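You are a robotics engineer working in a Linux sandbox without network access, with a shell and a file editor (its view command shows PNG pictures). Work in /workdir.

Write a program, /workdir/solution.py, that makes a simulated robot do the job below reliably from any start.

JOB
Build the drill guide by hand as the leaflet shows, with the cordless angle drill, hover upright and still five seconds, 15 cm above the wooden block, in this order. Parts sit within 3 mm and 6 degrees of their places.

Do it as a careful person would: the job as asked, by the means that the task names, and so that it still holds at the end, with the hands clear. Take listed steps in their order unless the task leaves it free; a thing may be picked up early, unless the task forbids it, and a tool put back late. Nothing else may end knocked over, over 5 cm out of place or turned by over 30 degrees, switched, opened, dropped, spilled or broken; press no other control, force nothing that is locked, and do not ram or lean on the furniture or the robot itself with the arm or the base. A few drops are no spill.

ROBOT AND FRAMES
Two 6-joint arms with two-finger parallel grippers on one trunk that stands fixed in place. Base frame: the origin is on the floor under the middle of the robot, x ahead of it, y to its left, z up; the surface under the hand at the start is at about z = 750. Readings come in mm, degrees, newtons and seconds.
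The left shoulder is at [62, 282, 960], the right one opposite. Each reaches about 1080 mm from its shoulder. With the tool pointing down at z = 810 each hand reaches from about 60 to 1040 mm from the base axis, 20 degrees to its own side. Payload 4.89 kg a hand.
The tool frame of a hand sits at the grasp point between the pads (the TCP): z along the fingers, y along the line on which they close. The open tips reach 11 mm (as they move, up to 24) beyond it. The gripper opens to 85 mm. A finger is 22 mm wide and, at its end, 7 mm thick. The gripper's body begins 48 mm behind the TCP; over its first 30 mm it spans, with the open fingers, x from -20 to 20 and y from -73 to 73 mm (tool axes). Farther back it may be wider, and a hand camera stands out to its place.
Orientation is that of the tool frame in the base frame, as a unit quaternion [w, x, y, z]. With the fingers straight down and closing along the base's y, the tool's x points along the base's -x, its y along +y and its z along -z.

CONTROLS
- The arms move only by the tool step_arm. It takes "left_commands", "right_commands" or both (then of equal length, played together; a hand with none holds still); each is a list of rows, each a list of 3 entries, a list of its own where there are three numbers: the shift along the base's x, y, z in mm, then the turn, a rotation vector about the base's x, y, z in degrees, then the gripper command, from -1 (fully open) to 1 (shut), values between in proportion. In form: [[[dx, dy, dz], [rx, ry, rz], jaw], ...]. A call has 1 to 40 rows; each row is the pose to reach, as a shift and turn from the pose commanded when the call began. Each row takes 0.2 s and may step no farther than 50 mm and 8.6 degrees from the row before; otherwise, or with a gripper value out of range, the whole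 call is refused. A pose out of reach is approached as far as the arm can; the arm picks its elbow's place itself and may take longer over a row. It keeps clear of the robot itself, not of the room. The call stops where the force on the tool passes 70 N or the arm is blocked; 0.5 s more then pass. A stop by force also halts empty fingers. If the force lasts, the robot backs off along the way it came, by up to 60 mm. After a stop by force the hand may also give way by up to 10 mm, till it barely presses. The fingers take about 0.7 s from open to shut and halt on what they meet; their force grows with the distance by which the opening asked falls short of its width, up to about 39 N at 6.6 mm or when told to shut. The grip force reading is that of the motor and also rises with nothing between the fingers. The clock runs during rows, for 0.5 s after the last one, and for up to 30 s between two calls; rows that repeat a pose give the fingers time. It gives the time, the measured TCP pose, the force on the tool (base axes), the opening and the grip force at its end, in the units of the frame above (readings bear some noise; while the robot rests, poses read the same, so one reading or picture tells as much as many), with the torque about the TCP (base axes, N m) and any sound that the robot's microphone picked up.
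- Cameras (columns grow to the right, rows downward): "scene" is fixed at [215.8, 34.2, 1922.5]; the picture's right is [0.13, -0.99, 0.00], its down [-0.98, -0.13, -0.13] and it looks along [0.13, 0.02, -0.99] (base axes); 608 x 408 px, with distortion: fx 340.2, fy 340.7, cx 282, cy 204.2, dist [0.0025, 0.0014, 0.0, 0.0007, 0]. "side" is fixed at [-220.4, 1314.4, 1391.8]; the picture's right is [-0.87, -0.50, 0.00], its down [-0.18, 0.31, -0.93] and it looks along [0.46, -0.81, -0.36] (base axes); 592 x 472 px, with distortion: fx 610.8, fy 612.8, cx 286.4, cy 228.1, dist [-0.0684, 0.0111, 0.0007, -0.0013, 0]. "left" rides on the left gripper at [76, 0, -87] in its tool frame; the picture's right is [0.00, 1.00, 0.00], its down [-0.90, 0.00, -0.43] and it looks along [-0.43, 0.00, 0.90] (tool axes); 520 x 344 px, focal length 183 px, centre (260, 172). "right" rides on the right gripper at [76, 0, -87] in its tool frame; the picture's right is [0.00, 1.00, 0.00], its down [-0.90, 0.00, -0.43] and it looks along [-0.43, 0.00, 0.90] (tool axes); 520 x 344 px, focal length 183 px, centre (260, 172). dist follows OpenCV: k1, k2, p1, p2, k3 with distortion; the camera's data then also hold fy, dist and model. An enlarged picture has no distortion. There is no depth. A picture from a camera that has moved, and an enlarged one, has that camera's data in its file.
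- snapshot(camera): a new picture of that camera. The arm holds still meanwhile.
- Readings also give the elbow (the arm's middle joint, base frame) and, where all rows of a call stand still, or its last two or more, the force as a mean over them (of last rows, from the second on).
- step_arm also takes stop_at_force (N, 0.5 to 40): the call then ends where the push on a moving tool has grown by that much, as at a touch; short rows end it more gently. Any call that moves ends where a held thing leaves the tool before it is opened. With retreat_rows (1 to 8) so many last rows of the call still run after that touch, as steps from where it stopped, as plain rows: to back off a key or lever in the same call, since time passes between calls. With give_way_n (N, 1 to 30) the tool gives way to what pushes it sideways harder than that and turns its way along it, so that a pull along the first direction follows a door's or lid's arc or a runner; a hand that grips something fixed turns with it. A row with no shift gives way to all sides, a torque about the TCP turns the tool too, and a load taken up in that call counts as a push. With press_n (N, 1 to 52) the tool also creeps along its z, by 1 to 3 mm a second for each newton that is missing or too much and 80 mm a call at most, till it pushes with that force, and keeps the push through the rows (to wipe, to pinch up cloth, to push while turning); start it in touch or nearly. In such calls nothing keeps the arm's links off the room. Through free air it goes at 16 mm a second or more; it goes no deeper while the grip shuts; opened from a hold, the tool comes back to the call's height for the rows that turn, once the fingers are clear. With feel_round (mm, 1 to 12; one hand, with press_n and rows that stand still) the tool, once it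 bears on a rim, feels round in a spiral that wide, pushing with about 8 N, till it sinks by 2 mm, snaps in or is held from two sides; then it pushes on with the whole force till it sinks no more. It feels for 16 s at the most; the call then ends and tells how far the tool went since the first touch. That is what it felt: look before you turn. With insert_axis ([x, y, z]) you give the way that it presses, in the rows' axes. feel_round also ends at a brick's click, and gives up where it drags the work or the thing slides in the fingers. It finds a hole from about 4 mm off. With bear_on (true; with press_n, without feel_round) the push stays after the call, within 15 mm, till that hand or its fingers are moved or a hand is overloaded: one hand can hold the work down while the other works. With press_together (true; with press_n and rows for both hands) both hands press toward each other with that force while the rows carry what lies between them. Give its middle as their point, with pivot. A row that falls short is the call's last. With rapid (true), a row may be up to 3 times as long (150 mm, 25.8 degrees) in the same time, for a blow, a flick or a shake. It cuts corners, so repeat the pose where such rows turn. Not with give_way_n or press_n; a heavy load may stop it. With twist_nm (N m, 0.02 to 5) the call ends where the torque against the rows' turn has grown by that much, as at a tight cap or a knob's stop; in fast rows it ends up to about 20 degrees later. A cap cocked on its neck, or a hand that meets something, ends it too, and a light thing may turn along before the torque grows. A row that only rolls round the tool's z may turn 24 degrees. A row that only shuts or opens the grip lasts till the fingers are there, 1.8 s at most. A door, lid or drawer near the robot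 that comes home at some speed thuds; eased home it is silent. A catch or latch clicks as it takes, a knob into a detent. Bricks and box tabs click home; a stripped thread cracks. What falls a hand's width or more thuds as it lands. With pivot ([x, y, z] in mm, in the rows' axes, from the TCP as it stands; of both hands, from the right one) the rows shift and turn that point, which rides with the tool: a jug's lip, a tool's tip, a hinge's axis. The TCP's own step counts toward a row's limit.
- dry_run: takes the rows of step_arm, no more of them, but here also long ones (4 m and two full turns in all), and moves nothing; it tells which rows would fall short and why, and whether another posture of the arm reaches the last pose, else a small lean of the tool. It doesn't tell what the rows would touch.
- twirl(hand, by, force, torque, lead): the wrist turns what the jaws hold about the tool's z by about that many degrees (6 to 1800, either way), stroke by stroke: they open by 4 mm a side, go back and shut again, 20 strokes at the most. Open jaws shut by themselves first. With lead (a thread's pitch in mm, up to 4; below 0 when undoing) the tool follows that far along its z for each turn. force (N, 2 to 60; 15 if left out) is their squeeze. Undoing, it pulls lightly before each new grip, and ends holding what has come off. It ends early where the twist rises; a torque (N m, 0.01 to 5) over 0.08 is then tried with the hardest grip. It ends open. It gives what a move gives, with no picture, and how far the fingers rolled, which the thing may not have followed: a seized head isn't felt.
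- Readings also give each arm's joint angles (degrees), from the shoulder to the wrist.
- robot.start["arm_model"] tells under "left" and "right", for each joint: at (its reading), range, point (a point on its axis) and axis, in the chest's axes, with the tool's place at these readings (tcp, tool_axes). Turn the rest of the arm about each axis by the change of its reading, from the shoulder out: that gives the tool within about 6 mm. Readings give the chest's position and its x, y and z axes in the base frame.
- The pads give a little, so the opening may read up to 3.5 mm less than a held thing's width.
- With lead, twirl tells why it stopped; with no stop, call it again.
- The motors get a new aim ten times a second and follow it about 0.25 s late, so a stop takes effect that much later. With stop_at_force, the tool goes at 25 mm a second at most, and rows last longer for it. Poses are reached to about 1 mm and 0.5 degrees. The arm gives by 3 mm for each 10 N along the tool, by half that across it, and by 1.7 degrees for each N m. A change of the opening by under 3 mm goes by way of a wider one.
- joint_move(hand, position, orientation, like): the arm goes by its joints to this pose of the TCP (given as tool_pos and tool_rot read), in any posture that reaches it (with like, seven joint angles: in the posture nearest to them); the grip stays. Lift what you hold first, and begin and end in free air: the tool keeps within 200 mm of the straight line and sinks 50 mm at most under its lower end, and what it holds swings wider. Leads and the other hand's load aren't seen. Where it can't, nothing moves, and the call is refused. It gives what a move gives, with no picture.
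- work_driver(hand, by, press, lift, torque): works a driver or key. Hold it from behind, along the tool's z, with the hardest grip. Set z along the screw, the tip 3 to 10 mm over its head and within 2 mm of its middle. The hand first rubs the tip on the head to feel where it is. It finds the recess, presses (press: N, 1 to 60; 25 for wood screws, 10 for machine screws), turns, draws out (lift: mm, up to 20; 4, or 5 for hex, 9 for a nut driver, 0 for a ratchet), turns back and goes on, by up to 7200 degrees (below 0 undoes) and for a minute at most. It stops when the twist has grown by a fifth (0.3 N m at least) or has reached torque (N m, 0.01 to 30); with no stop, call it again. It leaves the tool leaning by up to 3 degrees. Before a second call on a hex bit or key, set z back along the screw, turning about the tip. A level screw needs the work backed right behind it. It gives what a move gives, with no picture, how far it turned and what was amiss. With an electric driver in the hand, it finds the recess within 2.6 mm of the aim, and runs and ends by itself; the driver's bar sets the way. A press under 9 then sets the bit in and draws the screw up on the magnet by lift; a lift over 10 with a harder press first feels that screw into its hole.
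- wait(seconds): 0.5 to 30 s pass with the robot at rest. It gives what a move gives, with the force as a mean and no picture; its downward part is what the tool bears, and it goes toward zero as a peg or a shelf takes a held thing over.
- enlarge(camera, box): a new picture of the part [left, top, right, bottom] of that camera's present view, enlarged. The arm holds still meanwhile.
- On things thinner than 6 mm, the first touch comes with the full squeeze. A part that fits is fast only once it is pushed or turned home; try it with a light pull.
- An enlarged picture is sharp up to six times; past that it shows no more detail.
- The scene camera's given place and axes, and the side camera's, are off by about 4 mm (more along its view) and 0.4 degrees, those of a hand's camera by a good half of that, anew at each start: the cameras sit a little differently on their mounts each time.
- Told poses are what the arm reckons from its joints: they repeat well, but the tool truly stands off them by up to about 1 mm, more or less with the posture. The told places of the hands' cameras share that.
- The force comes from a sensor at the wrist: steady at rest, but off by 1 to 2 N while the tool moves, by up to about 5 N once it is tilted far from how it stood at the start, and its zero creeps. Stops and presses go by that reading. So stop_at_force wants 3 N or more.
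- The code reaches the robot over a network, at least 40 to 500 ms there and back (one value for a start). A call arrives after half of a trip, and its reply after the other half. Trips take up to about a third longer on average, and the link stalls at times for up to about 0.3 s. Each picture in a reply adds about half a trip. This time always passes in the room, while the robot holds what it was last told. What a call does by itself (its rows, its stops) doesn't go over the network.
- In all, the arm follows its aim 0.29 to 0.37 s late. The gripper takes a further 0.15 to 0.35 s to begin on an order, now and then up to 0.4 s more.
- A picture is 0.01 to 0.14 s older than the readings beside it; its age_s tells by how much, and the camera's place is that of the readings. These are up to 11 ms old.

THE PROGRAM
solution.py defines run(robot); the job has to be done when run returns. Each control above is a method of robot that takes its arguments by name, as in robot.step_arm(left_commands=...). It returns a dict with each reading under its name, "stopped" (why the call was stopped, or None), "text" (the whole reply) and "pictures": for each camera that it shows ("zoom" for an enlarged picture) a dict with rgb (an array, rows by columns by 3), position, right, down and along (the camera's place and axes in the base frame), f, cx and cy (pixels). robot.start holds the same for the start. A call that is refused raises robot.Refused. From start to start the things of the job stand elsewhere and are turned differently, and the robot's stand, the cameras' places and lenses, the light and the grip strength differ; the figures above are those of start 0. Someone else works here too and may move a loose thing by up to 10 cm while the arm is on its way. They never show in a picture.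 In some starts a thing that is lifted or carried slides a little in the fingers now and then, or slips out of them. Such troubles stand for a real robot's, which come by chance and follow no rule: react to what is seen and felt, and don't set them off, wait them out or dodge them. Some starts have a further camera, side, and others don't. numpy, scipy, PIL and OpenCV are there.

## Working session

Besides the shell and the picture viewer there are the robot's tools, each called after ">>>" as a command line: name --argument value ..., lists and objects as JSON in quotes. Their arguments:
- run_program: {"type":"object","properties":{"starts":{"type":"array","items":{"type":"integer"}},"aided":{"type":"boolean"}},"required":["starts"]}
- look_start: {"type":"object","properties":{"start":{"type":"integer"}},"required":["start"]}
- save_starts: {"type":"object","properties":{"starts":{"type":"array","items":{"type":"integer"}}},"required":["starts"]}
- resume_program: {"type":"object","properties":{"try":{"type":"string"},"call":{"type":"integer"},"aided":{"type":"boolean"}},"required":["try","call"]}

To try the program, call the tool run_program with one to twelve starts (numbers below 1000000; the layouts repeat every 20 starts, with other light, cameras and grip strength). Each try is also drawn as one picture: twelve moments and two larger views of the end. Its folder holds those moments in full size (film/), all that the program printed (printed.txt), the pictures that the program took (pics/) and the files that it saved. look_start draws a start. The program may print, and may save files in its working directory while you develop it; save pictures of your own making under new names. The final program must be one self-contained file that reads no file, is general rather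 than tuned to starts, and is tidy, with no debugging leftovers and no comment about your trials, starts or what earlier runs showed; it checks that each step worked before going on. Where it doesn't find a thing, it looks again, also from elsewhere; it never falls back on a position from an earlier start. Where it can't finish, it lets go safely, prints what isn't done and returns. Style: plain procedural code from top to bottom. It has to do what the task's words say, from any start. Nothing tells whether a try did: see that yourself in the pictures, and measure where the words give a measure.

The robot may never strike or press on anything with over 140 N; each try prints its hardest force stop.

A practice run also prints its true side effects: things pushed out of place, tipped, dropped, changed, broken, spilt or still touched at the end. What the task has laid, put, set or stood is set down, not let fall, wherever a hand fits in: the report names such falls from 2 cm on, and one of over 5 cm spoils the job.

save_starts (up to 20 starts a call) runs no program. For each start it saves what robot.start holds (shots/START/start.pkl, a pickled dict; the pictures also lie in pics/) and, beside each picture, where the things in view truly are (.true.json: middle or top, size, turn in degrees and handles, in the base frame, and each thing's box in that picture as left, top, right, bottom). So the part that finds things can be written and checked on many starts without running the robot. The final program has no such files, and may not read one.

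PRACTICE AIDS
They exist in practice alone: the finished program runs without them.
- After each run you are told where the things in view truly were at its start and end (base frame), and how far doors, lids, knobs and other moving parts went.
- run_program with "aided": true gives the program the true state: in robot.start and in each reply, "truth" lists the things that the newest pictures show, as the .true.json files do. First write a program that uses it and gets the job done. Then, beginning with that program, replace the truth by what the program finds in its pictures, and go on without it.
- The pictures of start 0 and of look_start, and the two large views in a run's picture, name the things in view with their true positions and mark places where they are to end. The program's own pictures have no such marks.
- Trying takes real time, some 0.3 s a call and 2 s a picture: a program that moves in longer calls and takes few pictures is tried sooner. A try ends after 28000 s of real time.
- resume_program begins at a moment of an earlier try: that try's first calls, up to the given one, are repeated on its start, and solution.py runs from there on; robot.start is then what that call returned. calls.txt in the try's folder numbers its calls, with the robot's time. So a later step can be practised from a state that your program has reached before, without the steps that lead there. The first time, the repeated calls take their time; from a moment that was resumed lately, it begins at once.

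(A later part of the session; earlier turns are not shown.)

```bash
cd /workdir && cat src/a_head.py src/b_arm.py src/c_io.py
```

```text
"""Build the drill guide, then hover the angle drill over the wooden block.

Lengths are in mm, angles in degrees, forces in newtons. A pose is a 4 x 4 matrix in the base frame.
"""
import itertools

import cv2
import numpy as np
from scipy import ndimage
from scipy.optimize import least_squares
from scipy.spatial.transform import Rotation, Slerp

HANDS = ("right", "left")
SIDE = {"right": 1.0, "left": -1.0}
# The parts in the leaflet's order. Their slots count hole pitches from the middle of the guide.
SLOTS = {"post": (2, -2), "bar": (0,), "black bushing": (0,), "gold bushing": (1, -1)}
HOVER_HEIGHT = 150.0
HOVER_TIME = 5.0
ATTEMPTS = 12
UP = np.array([0.0, 0.0, 1.0])
DOWNWARD = np.diag([-1.0, 1.0, -1.0])  # the tool's axes with the fingers straight down
FULL_OPENING = 85.0
STAND_OFF = 55.0  # how far back along the fingers an approach begins
RELEASE_GAP = 5.0  # how far each finger opens to let go


def require(condition, complaint):
    if not condition:
        raise RuntimeError(complaint)


# ---------------------------------------------------------------- poses

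def unit(v):
    v = np.asarray(v, float)
    return v / np.maximum(np.linalg.norm(v, axis=-1, keepdims=True), 1e-9)


def turn(vector):
    return Rotation.from_rotvec(np.asarray(vector, float), degrees=True).as_matrix()


def turn_vector(matrix):
    return Rotation.from_matrix(matrix).as_rotvec(degrees=True)


def pose_of(place=(0, 0, 0), axes=None):
    pose = np.eye(4)
    pose[:3, 3] = place
    if axes is not None:
        pose[:3, :3] = axes
    return pose


def flat_pose(x, y, z, yaw):
    return pose_of((x, y, z), turn((0, 0, yaw)))


def yaw_of(pose):
    return np.degrees(np.arctan2(pose[1, 0], pose[0, 0]))


def lean_of(pose):
    return np.degrees(np.arccos(np.clip(pose[2, 2], -1, 1)))


def shifted(pose, shift):
    return pose_of(shift) @ pose


def carry(pose, points):
    """Points of a body's own frame in the base frame, for one pose or a stack of them."""
    points = np.asarray(points, float)
    if points.ndim == 1:
        return pose[..., :3, :3] @ points + pose[..., :3, 3]
    return points @ np.swapaxes(pose[..., :3, :3], -1, -2) + pose[..., None, :3, 3]


def gap_between(a, b):
    """Distance and angle between two poses."""
    return np.linalg.norm(a[:3, 3] - b[:3, 3]), np.linalg.norm(turn_vector(a[:3, :3] @ b[:3, :3].T))


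# ---------------------------------------------------------------- the arm's geometry

def read_arm(start, hand):
    """Link lengths and joint ranges from the arm model that comes with the start."""
    model = start["arm_model"][hand]
    point, axis = np.array(model["point"]), np.array(model["axis"])

    def across(a, b, along):
        return np.linalg.norm(np.cross(a - b, along))

    return {"foot": point[0] + np.array(start["chest position"]), "side": SIDE[hand],
            "upper": across(point[3], point[1], axis[1]), "fore": across(point[4], point[3], axis[1]),
            "offset": abs((point[5] - point[0]) @ axis[1]), "link": across(point[6], point[5], axis[6]),
            "tool": across(np.array(model["tcp"]), point[5], axis[5]),
            "range": np.delete(np.array(model["range"]), 2, axis=0)}


def solve_arm(arm, poses):
    """Joint angles, the chain of joint places and the degrees of play left, for a stack of tool poses."""
    side, x, z = arm["side"], poses[:, :3, 0], poses[:, :3, 2]
    wrist = poses[:, :3, 3] - arm["tool"] * z - arm["foot"]
    out = np.maximum(np.hypot(wrist[:, 0], wrist[:, 1]), arm["offset"])
    swing = np.arctan2(wrist[:, 1], wrist[:, 0]) - np.arcsin(side * arm["offset"] / out)
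    ahead = np.stack([np.cos(swing), np.sin(swing), 0 * swing], 1)
    left = np.cross(UP, ahead)
    link = unit(np.cross(z, left))
    knuckle = wrist - arm["link"] * link
    far, high = (knuckle * ahead).sum(1), knuckle[:, 2]
    upper, fore = arm["upper"], arm["fore"]
    bend = np.arccos(np.clip((far ** 2 + high ** 2 - upper ** 2 - fore ** 2) / (2 * upper * fore), -1, 1))
    lift = np.arctan2(far, high) - np.arctan2(fore * np.sin(bend), upper + fore * np.cos(bend))
    nod = lift + bend + np.arctan2(link[:, 2], (link * ahead).sum(1))
    sway = np.pi / 2 - side * np.arcsin(np.clip((z * left).sum(1), -1, 1))
    roll = side * np.arctan2((np.cross(x, link) * z).sum(1), -(link * x).sum(1))
    angles = np.degrees(np.stack([side * swing, lift, bend, nod, sway, roll], 1))
    play = np.minimum(angles - arm["range"][:, 0], arm["range"][:, 1] - angles).min(1)
    play = np.min([play, angles[:, 2] - 12, angles[:, 4] - 15, 165 - angles[:, 4], (out - 190) / 5], axis=0)
    elbow = upper * (np.sin(lift)[:, None] * ahead + np.cos(lift)[:, None] * UP)
    inward = side * arm["offset"] * left
    chain = np.stack([inward, elbow + inward, elbow, knuckle - inward, knuckle, wrist], 1) + arm["foot"]
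    return angles, chain, play


def tool_axes(arm, angles):
    """The tool's orientation at these joint angles."""
    side = arm["side"]
    swing, lift, bend, nod, sway, roll = angles
    return (turn((0, 0, side * swing)) @ turn((0, lift + bend - nod, 0)) @ turn((side * (90 - sway), 0, 0))
            @ turn((0, 180, 0)) @ turn((0, 0, side * roll)))


# ---------------------------------------------------------------- moving and taking pictures

CAMERA_MOUNT = pose_of((75.7, 0, -87), turn((0, -25.5, 0)) @ turn((0, 0, 90)))


def note(job, reply):
    job["now"].update({key: value for key, value in reply.items() if key != "pictures"})
    for k in reply:  #DEV
        if "sound" in k or "heard" in k or "micro" in k: say(job, "   SOUND", k, reply[k])  #DEV
    return reply


def tool_pose(job, hand):
    """The tool's pose as read, less the steady offset by which it differs from its camera's told place."""
    w, x, y, z = job["now"][hand + "_tool_rot"]
    place = job["now"][hand + "_tool_pos"] + np.mean(job["offsets"][hand], axis=0)
    return pose_of(place, Rotation.from_quat([x, y, z, w]).as_matrix())


def opening(job, hand):
    return job["now"][hand + "_grip_width"]


def check_hold(job):
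    held = job["held"]
    if held is not None:
        require(abs(opening(job, job["hand"]) - held["width"]) < 5, "the %s slipped out" % held["kind"])


def between(a, b, share):
    return pose_of(a[:3, 3] + share * (b[:3, 3] - a[:3, 3]),
                   turn(share * turn_vector(b[:3, :3] @ a[:3, :3].T)) @ a[:3, :3])


def play_poses(job, hand, poses, widths=None, **options):
    """Lead the tool through poses that are a row apart. Returns why it was stopped, or None.

    Rows count from the commanded pose, which isn't told. job["aim"] follows it, pulled gently toward the readings.
    """
    widths = [job["asked"][hand]] * len(poses) if widths is None else widths
    for first in range(0, len(poses), 40):
        aim, batch = job["aim"][hand], poses[first:first + 40]
        rows = [[(pose[:3, 3] - aim[:3, 3]).tolist(), turn_vector(pose[:3, :3] @ aim[:3, :3].T).tolist(),
                 float(1 - 2 * width / FULL_OPENING)] for pose, width in zip(batch, widths[first:])]
        reply = note(job, job["robot"].step_arm(**{hand + "_commands": rows}, **options))
        reached = tool_pose(job, hand)
        if reply["stopped"] or gap_between(reached, batch[-1])[0] > 10:
            job["aim"][hand] = reached
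            say(job, "   stop:", reply["stopped"], np.round(gap_between(reached, batch[-1]), 1), job["now"][hand + "_force"])  #DEV
            return reply["stopped"] or "fell short"
        job["aim"][hand] = between(batch[-1], reached, 0.3)
    return None


def eased(distance, angle, step):
    """Shares of a move, row by row, with a soft start and end and at most step mm a row."""
    count = int(np.ceil(1.5 * max(distance / step, angle / 7.5))) + 1
    share = np.arange(1, count + 1) / count
    return share ** 2 * (3 - 2 * share)


def straight(start, goal, step=40.0):
    return np.array([between(start, goal, share) for share in eased(*gap_between(start, goal), step)])


def move_straight(job, hand, goal, step=40.0, **options):
    return play_poses(job, hand, straight(job["aim"][hand], goal, step), **options)


def set_fingers(job, hand, *widths):
    """Take the fingers through these openings, and return the opening that they end at."""
    widths = np.clip(widths + widths[-1:] * 3, 0, FULL_OPENING)
    job["asked"][hand] = widths[-1]
    play_poses(job, hand, [job["aim"][hand]] * len(widths), widths)
    return opening(job, hand)


def camera_pose(picture):
    axes = np.array([picture["right"], picture["down"], picture["along"]]).T
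    return pose_of(picture["position"], Rotation.from_matrix(axes).as_matrix())


def project(view, points):
    local = (np.asarray(points) - view["pose"][:3, 3]) @ view["pose"][:3, :3]
    return view["centre"] + view["f"] * local[..., :2] / np.maximum(local[..., 2:], 1.0)


def ray_to_height(view, pixels, height):
    flat = (np.asarray(pixels, float) - view["centre"]) / view["f"]
    rays = np.concatenate([flat, np.ones_like(flat[..., :1])], -1) @ view["pose"][:3, :3].T
    return view["pose"][:3, 3] + rays * (height - view["pose"][2, 3]) / rays[..., 2:]


def look(job, hand, points):
    """A picture from a hand's camera, enlarged so that these points just fit in."""
    lens = dict(job["lens"][hand], pose=tool_pose(job, hand) @ CAMERA_MOUNT @ job["fix"][hand])
    size, pixels = size_of(lens), project(lens, points)
    low, high = np.clip(pixels.min(0), 0, size), np.clip(pixels.max(0), 0, size)
    half = size / 2 * np.clip(((high - low) / size).max(), 1 / 6, 0.9)
    middle = np.clip((low + high) / 2, half, size - half)
    reply = job["robot"].enlarge(camera=hand, box=np.r_[middle - half, middle + half].tolist())
    job["truth"] = reply.get("truth")  #DEV
    return make_view(job, hand, reply["pictures"]["zoom"])


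def own_screens(job, hand, tool):
    """The parts of a hand that stand in its camera's view."""
    fingers, links, _ = hand_solids(opening(job, hand))
    return placed(fingers + links, tool)


def make_view(job, hand, picture):
    told = camera_pose(picture)
    tool = told @ np.linalg.inv(CAMERA_MOUNT)
    job["offsets"][hand].append(tool[:3, 3] - job["now"][hand + "_tool_pos"])
    view = {"rgb": picture["rgb"], "f": picture["f"], "centre": np.array([picture["cx"], picture["cy"]]) - 0.5,
            "hand": hand, "told": told, "pose": told @ job["fix"][hand], "tool": tool,
            "screens": own_screens(job, hand, tool)}
    log_view(job, view)  #DEV
    return view


def size_of(view):
    return np.array(view["rgb"].shape[1::-1], float)


def new_job(robot):
    job = {"robot": robot, "now": {}, "things": [], "held": None, "hand": HANDS[0], "sheet": 762.0, "levels": {},
           "plywood": pose_of((580, 0, 762)), "fence": [], "surveys": 0, "failed": [], "at work": None,
           "hovered": False, "drill's place": None,
           "asked": dict.fromkeys(HANDS, FULL_OPENING), "fix": dict.fromkeys(HANDS, np.eye(4)),
           "offsets": {hand: [] for hand in HANDS}, "arm": {hand: read_arm(robot.start, hand) for hand in HANDS}}
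    job["log"] = []  #DEV
    note(job, robot.start)
    job["lens"] = {hand: make_view(job, hand, robot.start["pictures"][hand]) for hand in HANDS}
    job["aim"] = {hand: tool_pose(job, hand) for hand in HANDS}
    return job
```

```bash
cd /workdir && cat src/d_shape.py src/e_fit.py
```

```text
# ---------------------------------------------------------------- shapes

def box(x, y, z):
    """A solid between these limits: its pose, its half sizes and whether it is round."""
    limits = np.array([x, y, z], float)
    return pose_of(limits.mean(1)), np.ptp(limits, axis=1) / 2, False


def rod(radius, low, high, at=np.eye(4)):
    return at @ pose_of((0, 0, (low + high) / 2)), np.array([radius, radius, (high - low) / 2]), True


def turned_part(profile, seat, head, lies_at, colour):
    """A post or bushing. Its origin is at its foot; the thick part, which is gripped, runs from seat to head."""
    rods = [rod(r, low, high) for (r, low), (r_next, high) in zip(profile, profile[1:]) if r == r_next]
    return {"profile": profile, "solids": rods, "seat": seat, "head": head, "lies at": lies_at, "colour": colour,
            "spacing": 0.7, "width": 2 * max(r for r, _ in profile), "length": profile[-1][1]}


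def bushing(shank, head, bore, colour):
    profile = [(0, 0), (shank - 1.4, 0), (shank, 1.8), (shank, 22), (head, 22), (head, 34.1), (head - 0.95, 35.1),
               (bore, 35.1), (0, 35.1)]
    return turned_part(profile, 22, 34, 80, colour)


PITCH = 38.1  # between the holes of the bar
BLOCK_HEIGHT = 89.0
BAR_BODY = [box((-95, 95), (-18, 18), (-7, 7))]
BLOCK_BODY = [box((-195.8, 159.2), (-55.5, 33.5), (-BLOCK_HEIGHT, 0))]  # from the midpoint of its two holes
BOARD_BODY = [box((-125, 125), (-65, 65), (0, 6)), box((-125, 125), (18, 62), (6, 38))]
SHEET_BODY = [box((-318.5, 318.5), (-323.5, 323.5), (-12, 0))]
BATTERY = box((-64, 64), (-37.5, 37.5), (0, 40))
SPINDLE = pose_of((0, 0, 312), turn((0, 90, 0)))
HANDLE = pose_of((-22, 0, 0))
SHAPES = {
    "post": turned_part([(0, 0), (4.2, 0), (5.6, 1.9), (5.6, 30), (11, 30), (11, 49.2), (10.2, 50), (5, 50), (5, 72.2),
                         (3.7, 74.1), (0, 74.1)], 30, 50, 90, "steel"),
    "black bushing": bushing(8, 12, 5.15, "black"),
    "gold bushing": bushing(5.85, 10, 4.15, "gold"),
    "bar": {"solids": BAR_BODY, "edged": BAR_BODY, "spacing": 2.0, "width": 36.0, "colour": "red",
            "holes": [(i * PITCH, 0, 7, r) for i, r in zip(range(-2, 3), (5.25, 6.1, 8.1, 6.1, 5.25))]},
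    "block": {"solids": BLOCK_BODY, "edged": BLOCK_BODY, "spacing": 5.0,
              "holes": [(-2 * PITCH, 0, -1.3, 6), (2 * PITCH, 0, -1.3, 6)]},
    "board": {"solids": BOARD_BODY + [box((x - 5, x + 5), (-60, -10), (6, 16)) for x in (-57, 57)],
              "edged": BOARD_BODY, "spacing": 4.0,
              "holes": [(i * 50, 40, 38, r) for i, r in zip(range(-2, 3), (6.2, 6.2, 7, 9, 7))]},
    "drill": {"solids": [BATTERY, box((-62, 57), (-35, 35), (40, 76)), box((-50, 12), (-24, 24), (76, 90)),
                         box((-44, 0), (-17, 17), (90, 195)), box((0, 9), (-9, 9), (161, 195)),
                         rod(31, 195, 290, HANDLE), rod(23, 290, 332, HANDLE), rod(14, 0, 35, SPINDLE),
                         rod(6, 35, 108, SPINDLE)],
              "core": [BATTERY, box((-56, 50), (-30, 30), (40, 66)), box((-42, -2), (-15, 15), (66, 195)),
                       rod(24, 195, 283, HANDLE), rod(20, 283, 328, HANDLE)],
              "edged": [BATTERY, box((35, 105), (-3, 3), (312.2, 312.4))], "holes": [(-24, 0, 287.5, 25)],
              "columns": [((-21.5, 0), (24, 17.5), 97, 158)], "spacing": 4.0},
    "sheet": {"solids": SHEET_BODY, "edged": SHEET_BODY, "spacing": 10.0},
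}
BLOCK_HOLES = {"solids": [], "holes": SHAPES["block"]["holes"], "spacing": 1.5}


def fingertip(width):
    """How far the fingertips reach beyond the TCP at this opening."""
    return np.sqrt(57.15 ** 2 - (width / 2 - 5.85) ** 2) - 32.85


def hand_solids(width):
    """The fingers, their linkage, and the body with the camera, as three lists of solids in the tool frame."""
    tip, half = fingertip(width), max(width, 0) / 2
    fingers, links = [], [box((-16, 16), (-40, 40), (-98, -48))]
    for side in (-1, 1):
        fingers += [box((-11, 11), (side * half, side * (half + 7)), (tip - 38, tip)),
                    box((-8, 8), (side * (half + 7), side * (half + 13)), (tip - 38, tip - 5))]
        links += [box((-14, 14), (side * (half + 1), side * (half + 31)), (tip - 62, tip - 38)),
                  box((-19, 19), (side * 20, side * max(66, half + 31)), (-90, tip - 62))]
    body = [rod(38, -200, -98), box((-53, -28), (-22, 22), (-121, -82)), box((64, 101), (-14, 14), (-116, -81)),
            box((38, 64), (-6, 6), (-126, -103))]
    return fingers, links, body


def placed(solids, pose):
    return [(pose @ own, half, is_round) for own, half, is_round in solids]


def distance_to(solids, points):
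    """Distance of each point from the nearest solid; below zero inside."""
    flat = points.reshape(-1, 3).T.astype(np.float32)
    nearest = np.full(flat.shape[1], 1e4, np.float32)
    for pose, half, is_round in solids:
        pose, half = pose.astype(np.float32), half.astype(np.float32)
        x, y, z = np.abs(pose[:3, :3].T @ (flat - pose[:3, 3:]))
        over = np.array([np.sqrt(x * x + y * y) - half[0], z - half[2]] if is_round
                        else [x - half[0], y - half[1], z - half[2]])
        nearest = np.minimum(nearest, np.sqrt((np.maximum(over, 0) ** 2).sum(0)) + np.minimum(over.max(0), 0))
    return nearest.reshape(points.shape[:-1])


def hidden(solids, points, eye):
    """Which points the solids hide from the eye."""
    blocked = np.zeros(np.broadcast_shapes(points.shape, np.shape(eye))[:-1], bool)
    for pose, half, is_round in solids:
        start, way = (points - pose[:3, 3]) @ pose[:3, :3], (eye - points) @ pose[:3, :3] + 1e-9
        first, second = (0.1 - half - start) / way, (half - 0.1 - start) / way
        enter, leave = np.minimum(first, second).max(-1), np.maximum(first, second).min(-1)
        if is_round:
            a, b = (way[..., :2] ** 2).sum(-1), (way[..., :2] * start[..., :2]).sum(-1)
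            root = np.sqrt(np.maximum(b * b - a * ((start[..., :2] ** 2).sum(-1) - (half[0] - 0.1) ** 2), 0))
            enter, leave = np.maximum(enter, (-b - root) / a), np.minimum(leave, (-b + root) / a)
        blocked |= (enter < leave) & (leave > 0) & (enter < 1)
    return blocked


def corners(solids, margin=0.0):
    signs = np.array(list(itertools.product((-1, 1), repeat=3)))
    return np.concatenate([carry(pose, signs * (half + margin)) for pose, half, _ in solids])


def line_samples(a, b, spacing):
    count = max(int(np.linalg.norm(b - a) / spacing), 1)
    share = (np.arange(count)[:, None] + 0.5) / count
    return np.c_[a + share * (b - a), np.tile(unit(b - a), (count, 1))]


def ring_samples(centre, radius, spacing):
    angle = np.linspace(0, 2 * np.pi, max(int(2 * np.pi * radius / spacing), 12), endpoint=False)
    outward = np.c_[np.cos(angle), np.sin(angle), 0 * angle]
    return np.c_[centre + radius * outward, np.cross(UP, outward)]


def box_outline(solid, eye, spacing):
    pose, half, _ = solid
    local, pieces = eye - pose[:3, 3], []
    for along, sign_a, sign_b in itertools.product(range(3), (-1, 1), (-1, 1)):
        a, b = (along + 1) % 3, (along + 2) % 3
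        if sign_a * local[a] > half[a] or sign_b * local[b] > half[b]:
            middle = pose[:3, 3] + half * (sign_a * np.eye(3)[a] + sign_b * np.eye(3)[b])
            pieces.append(line_samples(middle - half * np.eye(3)[along], middle + half * np.eye(3)[along], spacing))
    return pieces


def flanks(middle, radii, low, high, eye, spacing):
    """The two sides of an upright oval or round column, as the eye sees them."""
    x, y = (eye[:2] - middle) / radii
    angles = np.arctan2(y, x) + np.array([-1, 1]) * np.arccos(min(1 / np.hypot(x, y), 1))
    sides = middle + radii * np.c_[np.cos(angles), np.sin(angles)]
    return [line_samples(np.r_[side, low], np.r_[side, high], spacing) for side in sides if np.hypot(x, y) > 1]


def lathe_outline(profile, eye, spacing):
    """Rims and flanks of a turned part. The profile lists radius and height from the foot to the top."""
    profile, pieces = np.array(profile, float), []
    normals = unit(np.diff(profile, axis=0)[:, ::-1] * (1, -1))
    for i, (radius, height) in enumerate(profile[1:-1]):
        ring = ring_samples(UP * height, radius, spacing)
        sight = eye - ring[:, :3]
        facing = np.c_[(sight[:, :2] * ring[:, :2]).sum(1) / radius, sight[:, 2]] @ normals[i:i + 2].T > 0
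        creased = np.abs(normals[i:i + 2, 1]).max() > 0.99
        pieces.append(ring[facing.any(1) & (creased | ~facing.all(1))])
        if normals[i + 1, 0] > 0.99:
            pieces += flanks((0, 0), radius, height, profile[i + 2, 1], eye, spacing)
    return pieces


def outline(shape, pose, view, screens=()):
    """Points and directions along the edges that a view shows of a shape, in the shape's own frame."""
    eye = carry(np.linalg.inv(pose), view["pose"][:3, 3])
    spacing = max(shape["spacing"], 2.0 * np.linalg.norm(eye) / view["f"])
    pieces = lathe_outline(shape["profile"], eye, spacing) if "profile" in shape else []
    for solid in shape.get("edged", ()):
        pieces += box_outline(solid, eye, spacing)
    for column in shape.get("columns", ()):
        pieces += flanks(*column, eye, spacing / 2)
    for *centre, radius in shape.get("holes", ()):
        pieces.append(ring_samples(np.array(centre), radius, spacing / 3))
    samples = np.concatenate(pieces)
    points = carry(pose, samples[:, :3])
    pixels = project(view, points)
    seen = (pixels > 3).all(1) & (pixels < size_of(view) - 4).all(1)
    seen &= ~hidden(shape.get("core", shape["solids"]), samples[:, :3], eye)
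    seen &= ~hidden([*screens, *view["screens"]], points, view["pose"][:3, 3])
    return samples[seen]


# ---------------------------------------------------------------- fitting shapes to pictures

def sample(image, pixels):
    flat = pixels.reshape(-1, 2).astype(np.float32)
    padded = np.resize(flat, (-(-len(flat) // 1000), 1000, 2))
    values = cv2.remap(image, padded, None, cv2.INTER_LINEAR)
    return values.reshape(-1, *image.shape[2:])[:len(flat)].reshape(*pixels.shape[:-1], *image.shape[2:])


def tones(view):
    """Brightness, redness and yellowness on log scales, so that exposure and colour cast only shift them."""
    if "tones" not in view:
        red, green, blue = np.moveaxis(np.log(cv2.GaussianBlur(view["rgb"].astype(np.float32), (0, 0), 0.7) + 25), -1, 0)
        view["tones"] = np.dstack([(red + green + blue) / 3, red - green, green - blue])
    return view["tones"]


def edge_field(view):
    """The colour gradient's power and doubled direction in units of the grain, and the light for undoing gamma."""
    if "edges" not in view:
        red, green, blue = np.moveaxis(cv2.GaussianBlur(view["rgb"].astype(np.float32), (0, 0), 0.7), -1, 0)
        grey = (red + green + blue) / 3
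        image = np.dstack([grey, cv2.GaussianBlur(2.5 * np.dstack([red - green, green - blue]), (0, 0), 0.9)])
        dx, dy = cv2.Scharr(image, -1, 1, 0) / 32, cv2.Scharr(image, -1, 0, 1) / 32
        field = np.dstack([(dx * dx + dy * dy).sum(-1), (dx * dx - dy * dy).sum(-1), (2 * dx * dy).sum(-1)])
        grain = np.float32(3 * np.percentile(field[..., 0], 35) + 0.5)
        view["edges"] = np.dstack([field / grain, (grey + 20) ** 2])
    return view["edges"]


def edge_normals(view, pose, samples):
    """Where outline samples fall in a view, the normals there, and how little each is foreshortened."""
    pixels = project(view, carry(pose, samples[:, :3]))
    along = project(view, carry(pose, samples[:, :3] + 0.1 * samples[:, 3:])) - pixels
    length = np.linalg.norm(along, axis=1)
    return pixels, unit(along)[:, ::-1] * (1, -1), length / length.max()


def doubled(normals):
    return np.c_[normals[:, 0] ** 2 - normals[:, 1] ** 2, 2 * normals[:, 0] * normals[:, 1]]


def nearest_edges(view, pixels, normals, reach):
    """For each point, the offset along its normal to the likeliest edge, and that edge's clarity from 0 to 1."""
    offsets = np.arange(-np.ceil(reach) - 1, np.ceil(reach) + 1.1, 0.5)
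    lines = pixels[:, None] + offsets[:, None] * normals[:, None]
    sideways = (normals[:, ::-1] * (1, -1))[:, None]
    field = sum(sample(edge_field(view), lines + step * sideways) for step in (-1.5, 0, 1.5)) / 3
    power = np.maximum((field[..., 1:3] * doubled(normals)[:, None]).sum(-1), 0)
    clarity = (power / (field[..., 0] + 1e-6)) ** 3 * power / (power + 1)
    power *= field[..., 3]
    before, at, after = power[:, :-2], power[:, 1:-1], power[:, 2:]
    merit = ((at > before) & (at >= after)) * clarity[:, 1:-1] * at ** 0.1 * np.exp(-(offsets[1:-1] / reach) ** 2)
    rows, best = np.arange(len(pixels)), merit.argmax(1)
    before, at, after = before[rows, best], at[rows, best], after[rows, best]
    fine = np.clip(0.25 * (after - before) / np.maximum(2 * at - before - after, 1e-9), -0.5, 0.5)
    return offsets[best + 1] + fine, clarity[rows, best + 1] * (merit[rows, best] > 0)


def nudged(pose, frame, change):
    """The pose after a shift and a turn that are given in another frame."""
    return frame @ pose_of(change[:3], turn(change[3:6])) @ np.linalg.inv(frame) @ pose


def fit(shape, guess, views, give, reach, frame=None, screens=(), slack=0.4):
    """Pull a shape's outline onto the edges in the views. Returns the pose and the share of outline seen.

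    give: how far the guess may be off in each shift and turn of frame. reach: how far to look for edges.
    slack: how far each view may be off by itself.
    """
    frame = guess if frame is None else frame
    spread = np.r_[give, np.full(2 * len(views), slack)]
    state, score = np.zeros(len(spread)), 0.0
    for narrowing in (1, 0.8, 0.6, 0.4, 0.25, 0.15, 0.1, 0, 0):
        pose = nudged(guess, frame, state)
        nearby = np.array([nudged(guess, frame, state[:6] + step) for step in 0.01 * np.eye(6)])
        stiffness, pull, seen, whole = np.diag(spread ** -2.0), -state / spread ** 2, 0.0, 1e-6
        for i, view in enumerate(views):
            samples = outline(shape, pose, view, screens)
            if len(samples) < 8:
                continue
            pixels, normals, weight = edge_normals(view, pose, samples)
            scale = view["f"] / max((carry(pose, samples[:, :3].mean(0)) - view["pose"][:3, 3]) @ view["pose"][:3, 2], 1)
            window, own = max(narrowing * reach * scale, 1.5, 0.35 * scale), slice(6 + 2 * i, 8 + 2 * i)
            offset, clarity = nearest_edges(view, pixels + scale * state[own], normals, window)
            slope = np.zeros((len(samples), len(state)))
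            slope[:, :6] = ((project(view, carry(nearby, samples[:, :3])) - pixels) * normals).sum(-1).T / 0.01 / scale
            slope[:, own] = normals
            trust = weight * clarity / (1 + (offset / (0.7 * window)) ** 2) ** 2
            sure = 300 / weight.sum() / max(1, (2 * window / scale))
            stiffness += sure * slope.T @ (trust[:, None] * slope)
            pull += sure * slope.T @ (trust * offset / scale)
            seen, whole = seen + (weight * clarity * (np.abs(offset) < 0.8 * window)).sum(), whole + weight.sum()
        state += np.linalg.solve(stiffness, pull)
        score = seen / whole
    return nudged(guess, frame, state), score
```

```bash
cd /workdir && cat src/f_plan.py src/g_find.py
```

```text
# ---------------------------------------------------------------- keeping clear

def skin(solids, spacing):
    """Points spread over the surfaces of solids."""
    points = []
    for pose, half, is_round in solids:
        grid = np.array(list(itertools.product(*(np.linspace(-1, 1, int(np.ceil(2 * h / spacing)) + 1) for h in half))))
        grid = grid[np.abs(grid).max(1) > 0.999]
        if is_round:
            grid[:, :2] = unit(grid[:, :2]) * np.abs(grid[:, :2]).max(1, keepdims=True)
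        points.append(carry(pose, grid * half))
    return np.concatenate(points)


def solids_of(thing):
    return placed(SHAPES[thing["kind"]]["solids"], thing["pose"])


def among(thing, things):
    return any(thing is other for other in things)


def others(job, *left_out):
    """The solids of all known things but these and the one in the hand."""
    return [solid for thing in job["things"] if not among(thing, (*left_out, job["held"])) for solid in solids_of(thing)]


def the(job, kind):
    return next(thing for thing in job["things"] if thing["kind"] == kind)


def holds(job, kind):
    return job["held"] is not None and job["held"]["kind"] == kind


def rod_between(a, b, radius):
    along = unit(b - a)
    across = unit(np.cross(along, (0.3, 1, 0.1)))
    at = pose_of(a, np.array([across, np.cross(along, across), along]).T)
    return rod(radius, -0.8 * radius, np.linalg.norm(b - a) + 0.8 * radius, at)


def other_hand(hand):
    return HANDS[1 - HANDS.index(hand)]


def surroundings(job, hand):
    """The work top, what may stand beside it, the robot's shelf with the arms' feet, and the other arm."""
    other = other_hand(hand)
    tool = parking_pose(job, other) if job.get("alone") else tool_pose(job, other)
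    shoulder, elbow_out, elbow, _, knuckle, wrist = solve_arm(job["arm"][other], tool[None])[1][0]
    feet = [rod(85, -170, 85, pose_of(arm["foot"])) for arm in job["arm"].values()]
    return [box((-2000, 2000), (-2000, 2000), (0, job["sheet"])), *job["fence"],
            box((-300, 165), (-600, 600), (0, shoulder[2] - 158)), *feet, rod_between(shoulder, elbow_out, 95),
            rod_between(elbow, knuckle, 85), rod_between(wrist, tool[:3, 3], 100)]


def limb_balls(chain, along):
    """Middles and radii of balls that fill an arm's links, eight to a link, for a stack of postures."""
    shoulder, elbow_out, elbow, fore_end, knuckle, wrist = np.moveaxis(chain, 1, 0)
    limbs = [(shoulder, elbow_out), (elbow, fore_end), (fore_end + 0.15 * (fore_end - knuckle), knuckle),
             (knuckle + 0.25 * (knuckle - wrist), wrist), (wrist - 25 * along, wrist + 60 * along)]
    return np.concatenate([np.linspace(a, b, 8) for a, b in limbs]), np.repeat((62, 50, 48, 46, 46), 8)[:, None]


def nearness(gap, soft):
    return np.where(gap < 0, np.inf, 2 * np.exp(-np.abs(gap) / soft))


def crowding(job, hand, poses, solids, width=None, load=None):
    """A cost for each tool pose: 0 in free air, more near things or joint limits, infinite where it can't be.

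    load: points of a carried thing in the tool frame.
    """
    _, chain, play = solve_arm(job["arm"][hand], poses)
    balls, radii = limb_balls(chain, poses[:, :3, 2])
    cost = nearness(play - 4, 10)
    for point in ((85, 0, -100), (0, 0, -30)):
        cost += nearness((np.linalg.norm(balls - carry(poses, point), axis=-1) - radii)[:16].min(0) - 75, 8)
    solids, free = solids + surroundings(job, hand), np.isfinite(cost)
    cost[free] += nearness((distance_to(solids, balls[4:, free]) - radii[4:]).min(0) - 12, 15)
    if load is not None:
        ends = carry(poses, load[::len(load) // 60 + 1])
        cost += nearness((np.linalg.norm(balls[:32, :, None] - ends, axis=-1).min(2) - radii[:32]).min(0) - 15, 10)
    fingers, links, body = hand_solids(opening(job, hand) if width is None else width)
    groups = [(skin(body, 20), 9, 12), (skin(links, 18), 4, 6), (skin(fingers, 7), 0.8, 2)]
    for points, least, soft in groups + ([] if load is None else [(load, 8, 10)]):
        free = np.isfinite(cost)
        cost[free] += nearness(distance_to(solids, carry(poses[free], points)).min(1) - least, soft)
    return cost


def load_points(job):
    held = job["held"]
    return None if held is None else carry(held["grip"], skin(SHAPES[held["kind"]]["solids"], 15))


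def wrist_path(job, hand, start, goal):
    """The tool's orientation as a function of the share turned, and the degrees that it sweeps.

    The wrist turns joint by joint, and straightens while the camera swings past the forearm. The drill stays upright.
    """
    ends = solve_arm(job["arm"][hand], np.array([start, goal]))[0]
    angles, middling = np.linspace(*ends, 41), np.minimum(2 - np.abs(np.linspace(-2, 2, 41)), 1)
    if ends[:, 5].min() < -45 < ends[:, 5].max():
        angles[:, 4] -= np.maximum(angles[:, 4] - 97, 0) * middling * min(np.ptp(ends[:, 5]) / 60, 1)
    axes = Rotation.from_matrix([start[:3, :3], goal[:3, :3]] if holds(job, "drill")
                                else [tool_axes(job["arm"][hand], row) for row in angles])
    swept = np.r_[0, np.cumsum(np.degrees((axes[1:] * axes[:-1].inv()).magnitude()) + 1e-6)]
    return Slerp(swept / swept[-1], axes), swept[-1]


def route_poses(places, wrist, step):
    """Poses along straight legs through these places. With over two legs, the wrist is still on the first and last."""
    axes_at, sweep = wrist
    turned = [[0, 1], [0, 0.5, 1], [0, 0, 1, 1], [0, 0, 0.5, 1, 1]][len(places) - 2]
    rows = np.maximum(np.linalg.norm(np.diff(places, axis=0), axis=1) / step, 0.01)
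    marks = np.r_[0, np.cumsum(np.maximum(rows, np.diff(turned) * sweep / 7.5))]
    along = marks[-1] * eased(marks[-1], 0, 1)
    return np.array([pose_of([np.interp(mark, marks, column) for column in places.T], axes)
                     for mark, axes in zip(along, axes_at(np.interp(along, marks, turned)).as_matrix())])


def ways_between(job, hand, start, goal):
    """Ways from one tool pose to another, as a cost and the places passed, cheapest first. Odd detours come last."""
    a, b = start[:3, 3], goal[:3, 3]
    behind_a, behind_b = carry(start, -130 * UP), carry(goal, -130 * UP)
    plain, odd, dice = [[], [behind_a, behind_b]], [], np.random.default_rng(0)
    for height in job["sheet"] + np.array([150, 220, 300, 400, 480, 560]):
        over_a, over_b = np.r_[a[:2], max(height, a[2])], np.r_[b[:2], max(height, b[2])]
        middle = np.r_[job["arm"][hand]["foot"][:2] * (1, 0.6) + (380, 0), height]
        plain += [[over_a, over_b], [(over_a + over_b) / 4 + middle / 2], [middle], [over_a, middle],
                  [middle, over_b], [over_a, middle, over_b], [behind_a, middle, behind_b]]
        odd += [via + dice.normal(0, (100, 100, 30), (len(via), 3)) for via in plain[-7:] * 3]
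    ways = [(extra, np.array([a, *via, b])) for extra, family in ((0, plain), (3, odd)) for via in family]
    ways = [(extra + np.linalg.norm(np.diff(way, axis=0), axis=1).sum() / 300, way) for extra, way in ways]
    return sorted(ways, key=lambda way: way[0])


def find_route(job, hand, goal, step):
    """The poses along the shortest way to the goal that keeps well clear of everything, or None."""
    start, solids, load = job["aim"][hand], others(job), load_points(job)
    wrist, at_ends = wrist_path(job, hand, start, goal), crowding(job, hand, np.array([start, goal]), solids, load=load)
    best, lowest = None, np.inf
    for length, way in ways_between(job, hand, start, goal):
        if length >= lowest - 0.2 or np.isinf(at_ends[1]):
            break
        poses = route_poses(way, wrist, 20.0)
        cost = crowding(job, hand, poses, solids, load=load)
        from_ends = np.linalg.norm(poses[:, :3, 3] - way[[0, -1], None], axis=-1)
        if np.isinf(at_ends[0]):
            cost[from_ends[0] < 30] = 0
        excused = np.minimum(at_ends, 8) @ np.exp(-from_ends / 40)
        total = length + 2 * max((cost - excused).max(), 0)
        if total < lowest:
            best, lowest = way, total
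    return None if best is None else route_poses(best, wrist, step)


def travel(job, hand, goal):
    """Go to a pose round the known things. Returns whether the tool got there."""
    poses = find_route(job, hand, goal, 42.0 if job["held"] is None else 28.0)
    if poses is None: say(job, "   NO ROUTE", job["aim"][hand][:3, 3], goal[:3, 3])  #DEV
    arrived = poses is not None and play_poses(job, hand, poses) is None
    check_hold(job)
    return arrived


def parking_pose(job, hand):
    """Up and to the side, with the camera turned toward the work."""
    return pose_of((420, -SIDE[hand] * 500, job["sheet"] + 480), turn((SIDE[hand] * 22, 0, 0)) @ DOWNWARD)


def park(job, hand):
    goal = parking_pose(job, hand)
    return gap_between(tool_pose(job, hand), goal)[0] < 20 or travel(job, hand, goal)


def view_poses(job, hand, points, screens, distances):
    """Tool poses whose camera sees these points, the directions they are seen from, and a cost for each."""
    mount, target = CAMERA_MOUNT, points.mean(0)
    leans = [np.eye(3)] + [turn(turn((0, 0, way)) @ (lean, 0, 0)) for lean in (20, 38) for way in range(0, 360, 45)]
    sights = [(-0.55, -0.3, 1), (0.55, -0.3, 1)] if holds(job, "bar") else [(0, -0.3, 1)]
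    poses, cost = [], []
    for lean, yaw, distance, sight in itertools.product(leans, range(0, 360, 30), distances, sights):
        axes = lean @ turn((0, 0, yaw)) @ DOWNWARD
        poses.append(pose_of(target - axes @ carry(mount, distance * unit(sight)), axes))
        cost.append(1.5 * np.log(distance / distances[0]))
    poses, (fingers, links, _) = np.array(poses), hand_solids(opening(job, hand))
    in_hand = [] if job["held"] is None else placed(SHAPES[job["held"]["kind"]]["solids"], job["held"]["grip"])
    eyes, in_tool = carry(poses, mount[:3, 3]), carry(np.linalg.inv(poses), points)
    pixels = project(dict(job["lens"][hand], pose=mount), in_tool)
    unseen = hidden(screens, points, eyes[:, None]) | hidden(fingers + links + in_hand, in_tool, mount[:3, 3])
    unseen |= ((pixels < 0) | (pixels > size_of(job["lens"][hand]))).any(-1)
    cost = np.array(cost) + 12 * unseen.mean(1) + 4 * crowding(job, hand, poses, others(job), load=load_points(job))
    return poses, unit(eyes - target), cost


def joint_travel(job, hand, poses):
    angles = solve_arm(job["arm"][hand], np.concatenate([poses, [job["aim"][hand]]]))[0]
    return np.abs(angles[:-1] - angles[-1]).max(1)


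def go_to_best(job, hand, poses, cost):
    """Travel to the cheapest of these poses that has a clear way to it. Returns its index, or None."""
    for i in np.argsort(cost)[:5]:
        if np.isfinite(cost[i]) and travel(job, hand, poses[i]):
            return i
    return None


def angle_to(directions, direction):
    return np.degrees(np.arccos(np.clip(directions @ direction, -1, 1)))


# ---------------------------------------------------------------- finding the things

CELL = 2.5
GROUND = np.dstack([*np.mgrid[100:1200:CELL, -700:700:CELL], np.zeros((440, 560))])  # a grid over the arms' reach
COLOURS = {  # lowest and highest brightness, redness and yellowness, as against the plywood's
    "red": ((-5, 0.3, -1), (5, 5, 1)),
    "gold": ((-1.4, -0.08, 0.12), (5, 0.5, 5)),
    "black": ((-5, -0.35, -0.55), (-0.4, 0.12, -0.05)),
    "steel": ((-0.8, -0.25, -0.35), (5, 0.1, -0.03)),
}


def agreement(view, blur):
    """Doubled edge directions of about unit length on clear edges, spread over blur pixels."""
    key = ("agreement", round(blur, 1))
    if key not in view:
        field = cv2.GaussianBlur(edge_field(view), (0, 0), 1.0)
        view[key] = cv2.GaussianBlur(field[..., 1:3] / (field[..., :1] + 1.5), (0, 0), key[1])
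    return view[key]


def slide_to_edges(shape, pose, views, reach, screens=(), step=1.0, plane=np.eye(3)[:2]):
    """The best shift of a pose within a plane, by how well its outline lies along edges; and that measure."""
    steps = np.arange(-reach, reach + step / 2, step)
    shifts = np.array(list(itertools.product(steps, steps))) @ plane
    merit = np.zeros(len(shifts))
    for view in views:
        samples = outline(shape, pose, view, screens)
        if len(samples) >= 8:
            samples = samples[::1 + len(samples) // 200]
            _, normals, weight = edge_normals(view, pose, samples)
            points = carry(pose, samples[:, :3])
            scale = view["f"] / np.linalg.norm(points.mean(0) - view["pose"][:3, 3])
            field = sample(agreement(view, max(round(0.4 * step * scale), 0.5)), project(view, points + shifts[:, None]))
            merit += (field * doubled(normals)).sum(-1) @ weight / weight.sum() / len(views)
    return shifted(pose, shifts[merit.argmax()]), merit.max()


def least_score(kind):
    return {"post": 0.33, "drill": 0.3}.get(kind, 0.4)


def level_axis(pose):
    """The same pose of a lying part, spun so that its y axis is level."""
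    y = unit(np.cross(UP, pose[:3, 2]))
    return pose_of(pose[:3, 3], np.array([np.cross(y, pose[:3, 2]), y, pose[:3, 2]]).T)


def is_lying(pose):
    return 45 < lean_of(pose) < 135


def refine(kind, guess, views, screens, slack):
    """Fit a loose thing, leaving it the freedom that it has where it rests."""
    shape = SHAPES[kind]
    if kind == "bar":
        return fit(shape, guess, views, (4, 4, 4, 8, 4, 3), 4 + slack, None, screens, slack)
    if "profile" not in shape:
        return fit(shape, guess, views, (4, 4, 0.1, 0.01, 0.01, 3), 3 + slack, None, screens, slack)
    if not is_lying(guess):
        return fit(shape, guess, views, (3, 3, 0.5, 0.1, 0.1, 0.01), 2 + slack, None, screens, slack)
    shoulder = guess @ pose_of(shape["seat"] * UP)
    pose, score = fit(shape, guess, views, (1, 3, 3, 6, 6, 0.01), 2.5 + slack, shoulder, screens, slack)
    return level_axis(pose), score


def best_fit(kind, guesses, views, screens, reach, slack):
    """Slide each guess onto the edges, refine the likeliest ones, and return the best pose with its score."""
    slid = [slide_to_edges(SHAPES[kind], guess, views, reach, screens, reach / 8) for guess in guesses]
    slid.sort(key=lambda result: -result[1])
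    fits = [refine(kind, pose, views, screens, slack) for pose, _ in slid[:4]]
    return max(fits, key=lambda result: result[1], default=(None, 0.0))


def seen_at(view, image, points):
    """What an image of a view shows at these points; not a number outside the picture."""
    pixels = project(view, points)
    inside = ((pixels > 0) & (pixels < size_of(view) - 1)).all(-1, keepdims=True)
    return np.where(inside, sample(image, pixels), np.nan)


def level_edges(views, height):
    """The doubled edge directions on which the views agree, on the ground grid at this height."""
    field = np.zeros((*GROUND.shape[:2], 2), np.float32)
    for view in views:
        dx, dy = np.gradient(seen_at(view, tones(view), GROUND + height * UP) * (1, 2, 2), axis=(0, 1))
        power = (dx * dx + dy * dy).sum(-1, keepdims=True) + 0.025 ** 2
        field += np.nan_to_num(np.dstack([(dx * dx - dy * dy).sum(-1), (2 * dx * dy).sum(-1)]) / power)
    return field - cv2.GaussianBlur(field, (0, 0), 5)


def match_top_face(shape, views, height):
    """The level pose at this height at which the top face of a box best matches the edges in the views."""
    face = shape["edged"][0]
    middle = carry(face[0], face[1] * UP)
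    samples = np.concatenate(box_outline(face, middle + 1000 * UP, CELL)) - np.r_[middle, 0, 0, 0]
    half = int(np.linalg.norm(face[1][:2]) / CELL) + 2
    field = cv2.GaussianBlur(level_edges(views, height + middle[2]), (0, 0), 0.5 + half / 100)
    matches = []
    for yaw in range(0, 180, 2):
        spin, kernel = turn((0, 0, yaw)).T, np.zeros((2 * half + 1, 2 * half + 1, 2), np.float32)
        cells = np.round(samples[:, :3] @ spin / CELL).astype(int) + half
        np.add.at(kernel, (cells[:, 0], cells[:, 1]), -doubled(samples[:, 3:] @ spin))
        merit = sum(cv2.filter2D(field[..., i], -1, kernel[..., i], borderType=cv2.BORDER_CONSTANT) for i in (0, 1))
        matches.append((merit.max(), *GROUND.reshape(-1, 3)[merit.argmax(), :2], height + middle[2], yaw))
    return [flat_pose(*max(matches)[1:]) @ flat_pose(0, 0, 0, flip) @ pose_of(-middle) for flip in (0, 180)]


def inside_sheet(job, points):
    """How far inside the rim of the plywood sheet these points are, seen from above."""
    return (SHEET_BODY[0][1][:2] - np.abs(carry(np.linalg.inv(job["plywood"]), points)[..., :2])).min(-1)


def fence_round(job):
    """Room for whatever stands at the sheet's rim or beyond it, but not toward the robot or right by a known thing."""
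    plywood, known = job["plywood"], skin(others(job), 20)
    sides = [plywood @ flat_pose(0, 0, 0, spin) @ pose_of((320, 0, 0)) for spin in range(0, 360, 90)]
    fence = []
    for side in sides:
        if side[:2, 0] @ unit(plywood[:2, 3]) > -0.45:
            inner = max(carry(np.linalg.inv(side), known)[:, 0].max() + 20, -45)
            fence += placed([box((inner, 400), (-320, 320), (0, 75)), box((max(inner, 35), 400), (-320, 320), (0, 255))], side)
    return fence


def resting_places(job, points):
    """These points, put down onto the sheet, the board, the block or the fitted bar."""
    ground = points * (1, 1, 0)
    places = ground + job["sheet"] * UP
    for thing in [the(job, "board"), the(job, "block"), *fitted_parts(job, "bar")]:
        for solid in solids_of(thing):
            top = corners([solid])[:, 2].max()
            places[distance_to([solid], ground + (top - 1) * UP) < 0, 2] = top
    return places


def colour_map(job, views, colour, points, screens):
    """How well the views agree that these points have the colour. Grey and black count only against the sheet."""
    (low, high), rows = COLOURS[colour], []
    for view in views:
        shade = seen_at(view, tones(view), points)
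        shade -= np.nanmedian(shade[inside_sheet(job, points) > 40], axis=0)
        likeness = np.clip(np.minimum(shade - low, high - shade) / (0.25, 0.1, 0.07), 0, 1).prod(-1)
        likely = np.flatnonzero(likeness > 0)
        if colour in ("steel", "black"):
            behind = ray_to_height(view, project(view, points[likely]), job["sheet"])
            likeness[likely[inside_sheet(job, behind) < 8]] = np.nan
        rows.append(likeness)
    likely = np.flatnonzero(np.nansum(rows, axis=0) > 0.2)
    for view, likeness in zip(views, rows):
        likeness[likely[hidden(screens + view["screens"], points[likely], view["pose"][:3, 3])]] = np.nan
    return (np.nansum(rows, axis=0) / (np.isfinite(rows).sum(0) + 0.7)) ** 2


def coloured_spots(job, views, colour, heights, size, screens):
    """Patches of this colour and size at these heights above their resting places, the likeliest first."""
    places = resting_places(job, GROUND)
    inside = inside_sheet(job, places)
    layers = np.zeros((len(heights), *inside.shape))
    layers[:, inside > -60] = [colour_map(job, views, colour, places[inside > -60] + h * UP, screens) for h in heights]
    patches = ndimage.gaussian_filter(layers, (0, size / CELL / 4, size / CELL / 4)).max(0)
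    merit, spots = patches * np.clip(inside / 100, 0.2, 1), []
    while len(spots) < 7 and merit.max() > 0.04:
        peak = np.unravel_index(merit.argmax(), merit.shape)
        labels = ndimage.label(patches > 0.45 * patches[peak])[0]
        patch = places[labels == labels[peak], :2]
        (xx, xy), (_, yy) = np.cov(patch.T, ddof=0)
        spots.append({"peak": places[peak], "merit": merit[peak], "middle": patch.mean(0),
                      "yaw": np.degrees(np.arctan2(2 * xy, xx - yy)) / 2})
        merit[(labels == labels[peak]) | (np.linalg.norm(GROUND - GROUND[peak], axis=-1) < size)] = 0
    return spots


def overview(job):
    """Wide views of the work top from four places, which change from one survey to the next."""
    middle = np.r_[job["plywood"][:2, 3], job["sheet"]]
    ahead, aside = ((0, 0), (0, 0), (90, 90), (0, 0), (90, -90))[job["surveys"] % 5]
    job["surveys"] += 1
    area, views = middle + corners([box((-385, 385), (-400, 400), (0, 1))]), []
    leeway = np.array(list(itertools.product((0, -60, 60, -130, 130), (0, -80, 80), (0, -60))))
    job["tag"] = "wide"  #DEV
    for x, y in ((-250, 230), (40 + ahead, 180)):
        for hand in (job["hand"], other_hand(job["hand"])):
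            tools = np.array([pose_of(middle + place, turn((SIDE[hand] * 8, 4 + place[0] / 13, 0)) @ DOWNWARD)
                              for place in leeway + (x, aside - SIDE[hand] * y, 530)])
            cost = np.linalg.norm(leeway, axis=1) / 60 + crowding(job, hand, tools, others(job))
            if go_to_best(job, hand, tools, cost) is not None:
                views.append(look(job, hand, area))
    require(len(views) >= 2, "the hands can't get over the work top")
    return views


def add_thing(job, kind, pose, score):
    say(job, "  found", kind, brief(pose), round(score, 2))  #DEV
    require(score > 0.15, "the %s wasn't found" % kind)
    job["things"] = [thing for thing in job["things"] if thing["kind"] != kind] + [{"kind": kind, "pose": pose}]


def find_block(job, views):
    """Its holes tell which way round it lies. Once they are filled, it is taken to have turned the lesser way."""
    guesses = match_top_face(SHAPES["block"], views, job["sheet"] + BLOCK_HEIGHT)
    if fitted_parts(job):
        before = the(job, "block")["pose"]
        pose = min(guesses, key=lambda guess: gap_between(guess, before)[1])
        if (np.array(gap_between(pose, before)) > (6, 3)).any():
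            say(job, "  block moved", brief(pose), brief(before))  #DEV
            move_block(job, pose)
        return
    slid = max((slide_to_edges(BLOCK_HOLES, guess, views, 8) for guess in guesses), key=lambda result: result[1])[0]
    pose = fit(BLOCK_HOLES, slid, views, (4, 4, 0.1, 0.01, 0.01, 3), 4, slack=2.5)[0]
    add_thing(job, "block", pose, refine("block", pose, views, [], 2.5)[1])


def find_large_things(job, views):
    job["plywood"] = match_top_face(SHAPES["sheet"], views, job["sheet"])[0]
    find_block(job, views)
    add_thing(job, "board", *best_fit("board", match_top_face(SHAPES["board"], views, job["sheet"]), views, [], 8, 2.5))
    guesses = [flat_pose(*spot["middle"], job["sheet"], yaw)
               for spot in coloured_spots(job, views, "black", (45,), 70, [])[:1] for yaw in range(0, 360, 8)]
    add_thing(job, "drill", *best_fit("drill", guesses, views, [], 32, 2.5))
    if not fitted_parts(job, "bar"):
        leans = [pose_of(height * UP, turn((0, pitch, 0)) @ turn((roll, 0, 0)))
                 for height, pitch, roll in itertools.product((8, 15, 23), (-7, 0, 7), (-38, -20, 0, 20, 38))]
        guesses = [flat_pose(*spot["middle"], level, spot["yaw"]) @ lean
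                   for spot in coloured_spots(job, views, "red", (15,), 30, [])[:1]
                   for level in {job["sheet"], spot["peak"][2]} for lean in leans]
        add_thing(job, "bar", *best_fit("bar", guesses, views, [], 16, 2.5))
    job["fence"] = fence_round(job)


def stances(shape, place):
    """The ways in which a turned part can rest with its thick part over this place."""
    thick = pose_of(-(shape["seat"] + shape["head"]) / 2 * UP)
    lying = [pose_of(place + (shape["width"] / 2 + 0.5) * UP, turn((0, 0, yaw)) @ turn((0, shape["lies at"], 0))) @ thick
             for yaw in range(0, 360, 10)]
    return [pose_of(place), pose_of(place + shape["length"] * UP, turn((0, 180, 0)))] + lying


def around(place):
    """The room that a turned part may take up at this resting place."""
    return place + corners([box((-45, 45), (-45, 45), (1, 20)), box((-18, 18), (-18, 18), (1, 78))])


def find_turned_parts(job, views, kind):
    """Pick out likely spots by colour, and tell by its outline whether a part is there and how it rests.

    A part that shows nowhere else may have slipped into its seat.
    """
    shape = SHAPES[kind]
    doubted = [thing for thing in fitted_parts(job, kind) if thing.get("doubted")]
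    screens = [(pose, half + 3, is_round) for pose, half, is_round in others(job)]
    heights = shape["width"] / 2, (shape["seat"] + shape["head"]) / 2
    leads = [(stances(shape, spot["peak"]), {})
             for spot in coloured_spots(job, views, shape["colour"], heights, shape["width"], screens)]
    if kind == "post" or fitted_parts(job, "bar"):
        leads += [([seat_pose(job, kind, slot)], {"slot": slot}) for slot in open_slots(job, kind)]
    missing, unsure = len(open_slots(job, kind)) + len(doubted), []

    def is_new(pose):
        return distance_to(others(job), carry(pose, heights[1] * UP)) > 4

    for guesses, seat in leads:
        if missing and is_new(guesses[0]):
            job["tag"] = "spot " + kind  #DEV
            close = [look(job, hand, around(guesses[0][:3, 3])) for hand in HANDS]
            pose, score = best_fit(kind, guesses, close, others(job), 3 if seat else 10, 0.7)
            say(job, "  spot", kind, guesses[0][:3, 3], seat, brief(pose), round(score, 2))  #DEV
            if score > 0.4 and is_new(pose):
                job["things"].append({"kind": kind, "pose": pose, **seat})
                missing -= 1
            elif score > 0.2 and not seat:
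                unsure.append((score, pose))
    for _, pose in sorted(unsure, key=lambda lead: -lead[0]):
        if missing > len(doubted) and is_new(pose):
            job["things"].append({"kind": kind, "pose": pose})
            missing -= 1
    job["things"] = [thing for thing in job["things"] if not among(thing, doubted[missing:])]


def survey(job):
    """Find all that isn't fitted yet."""
    views = overview(job)
    find_large_things(job, views)
    job["things"] = [thing for thing in job["things"] if "slot" in thing or "profile" not in SHAPES[thing["kind"]]]
    for kind in ("black bushing", "gold bushing", "post"):
        find_turned_parts(job, views, kind)
    job["fence"] = fence_round(job)
```

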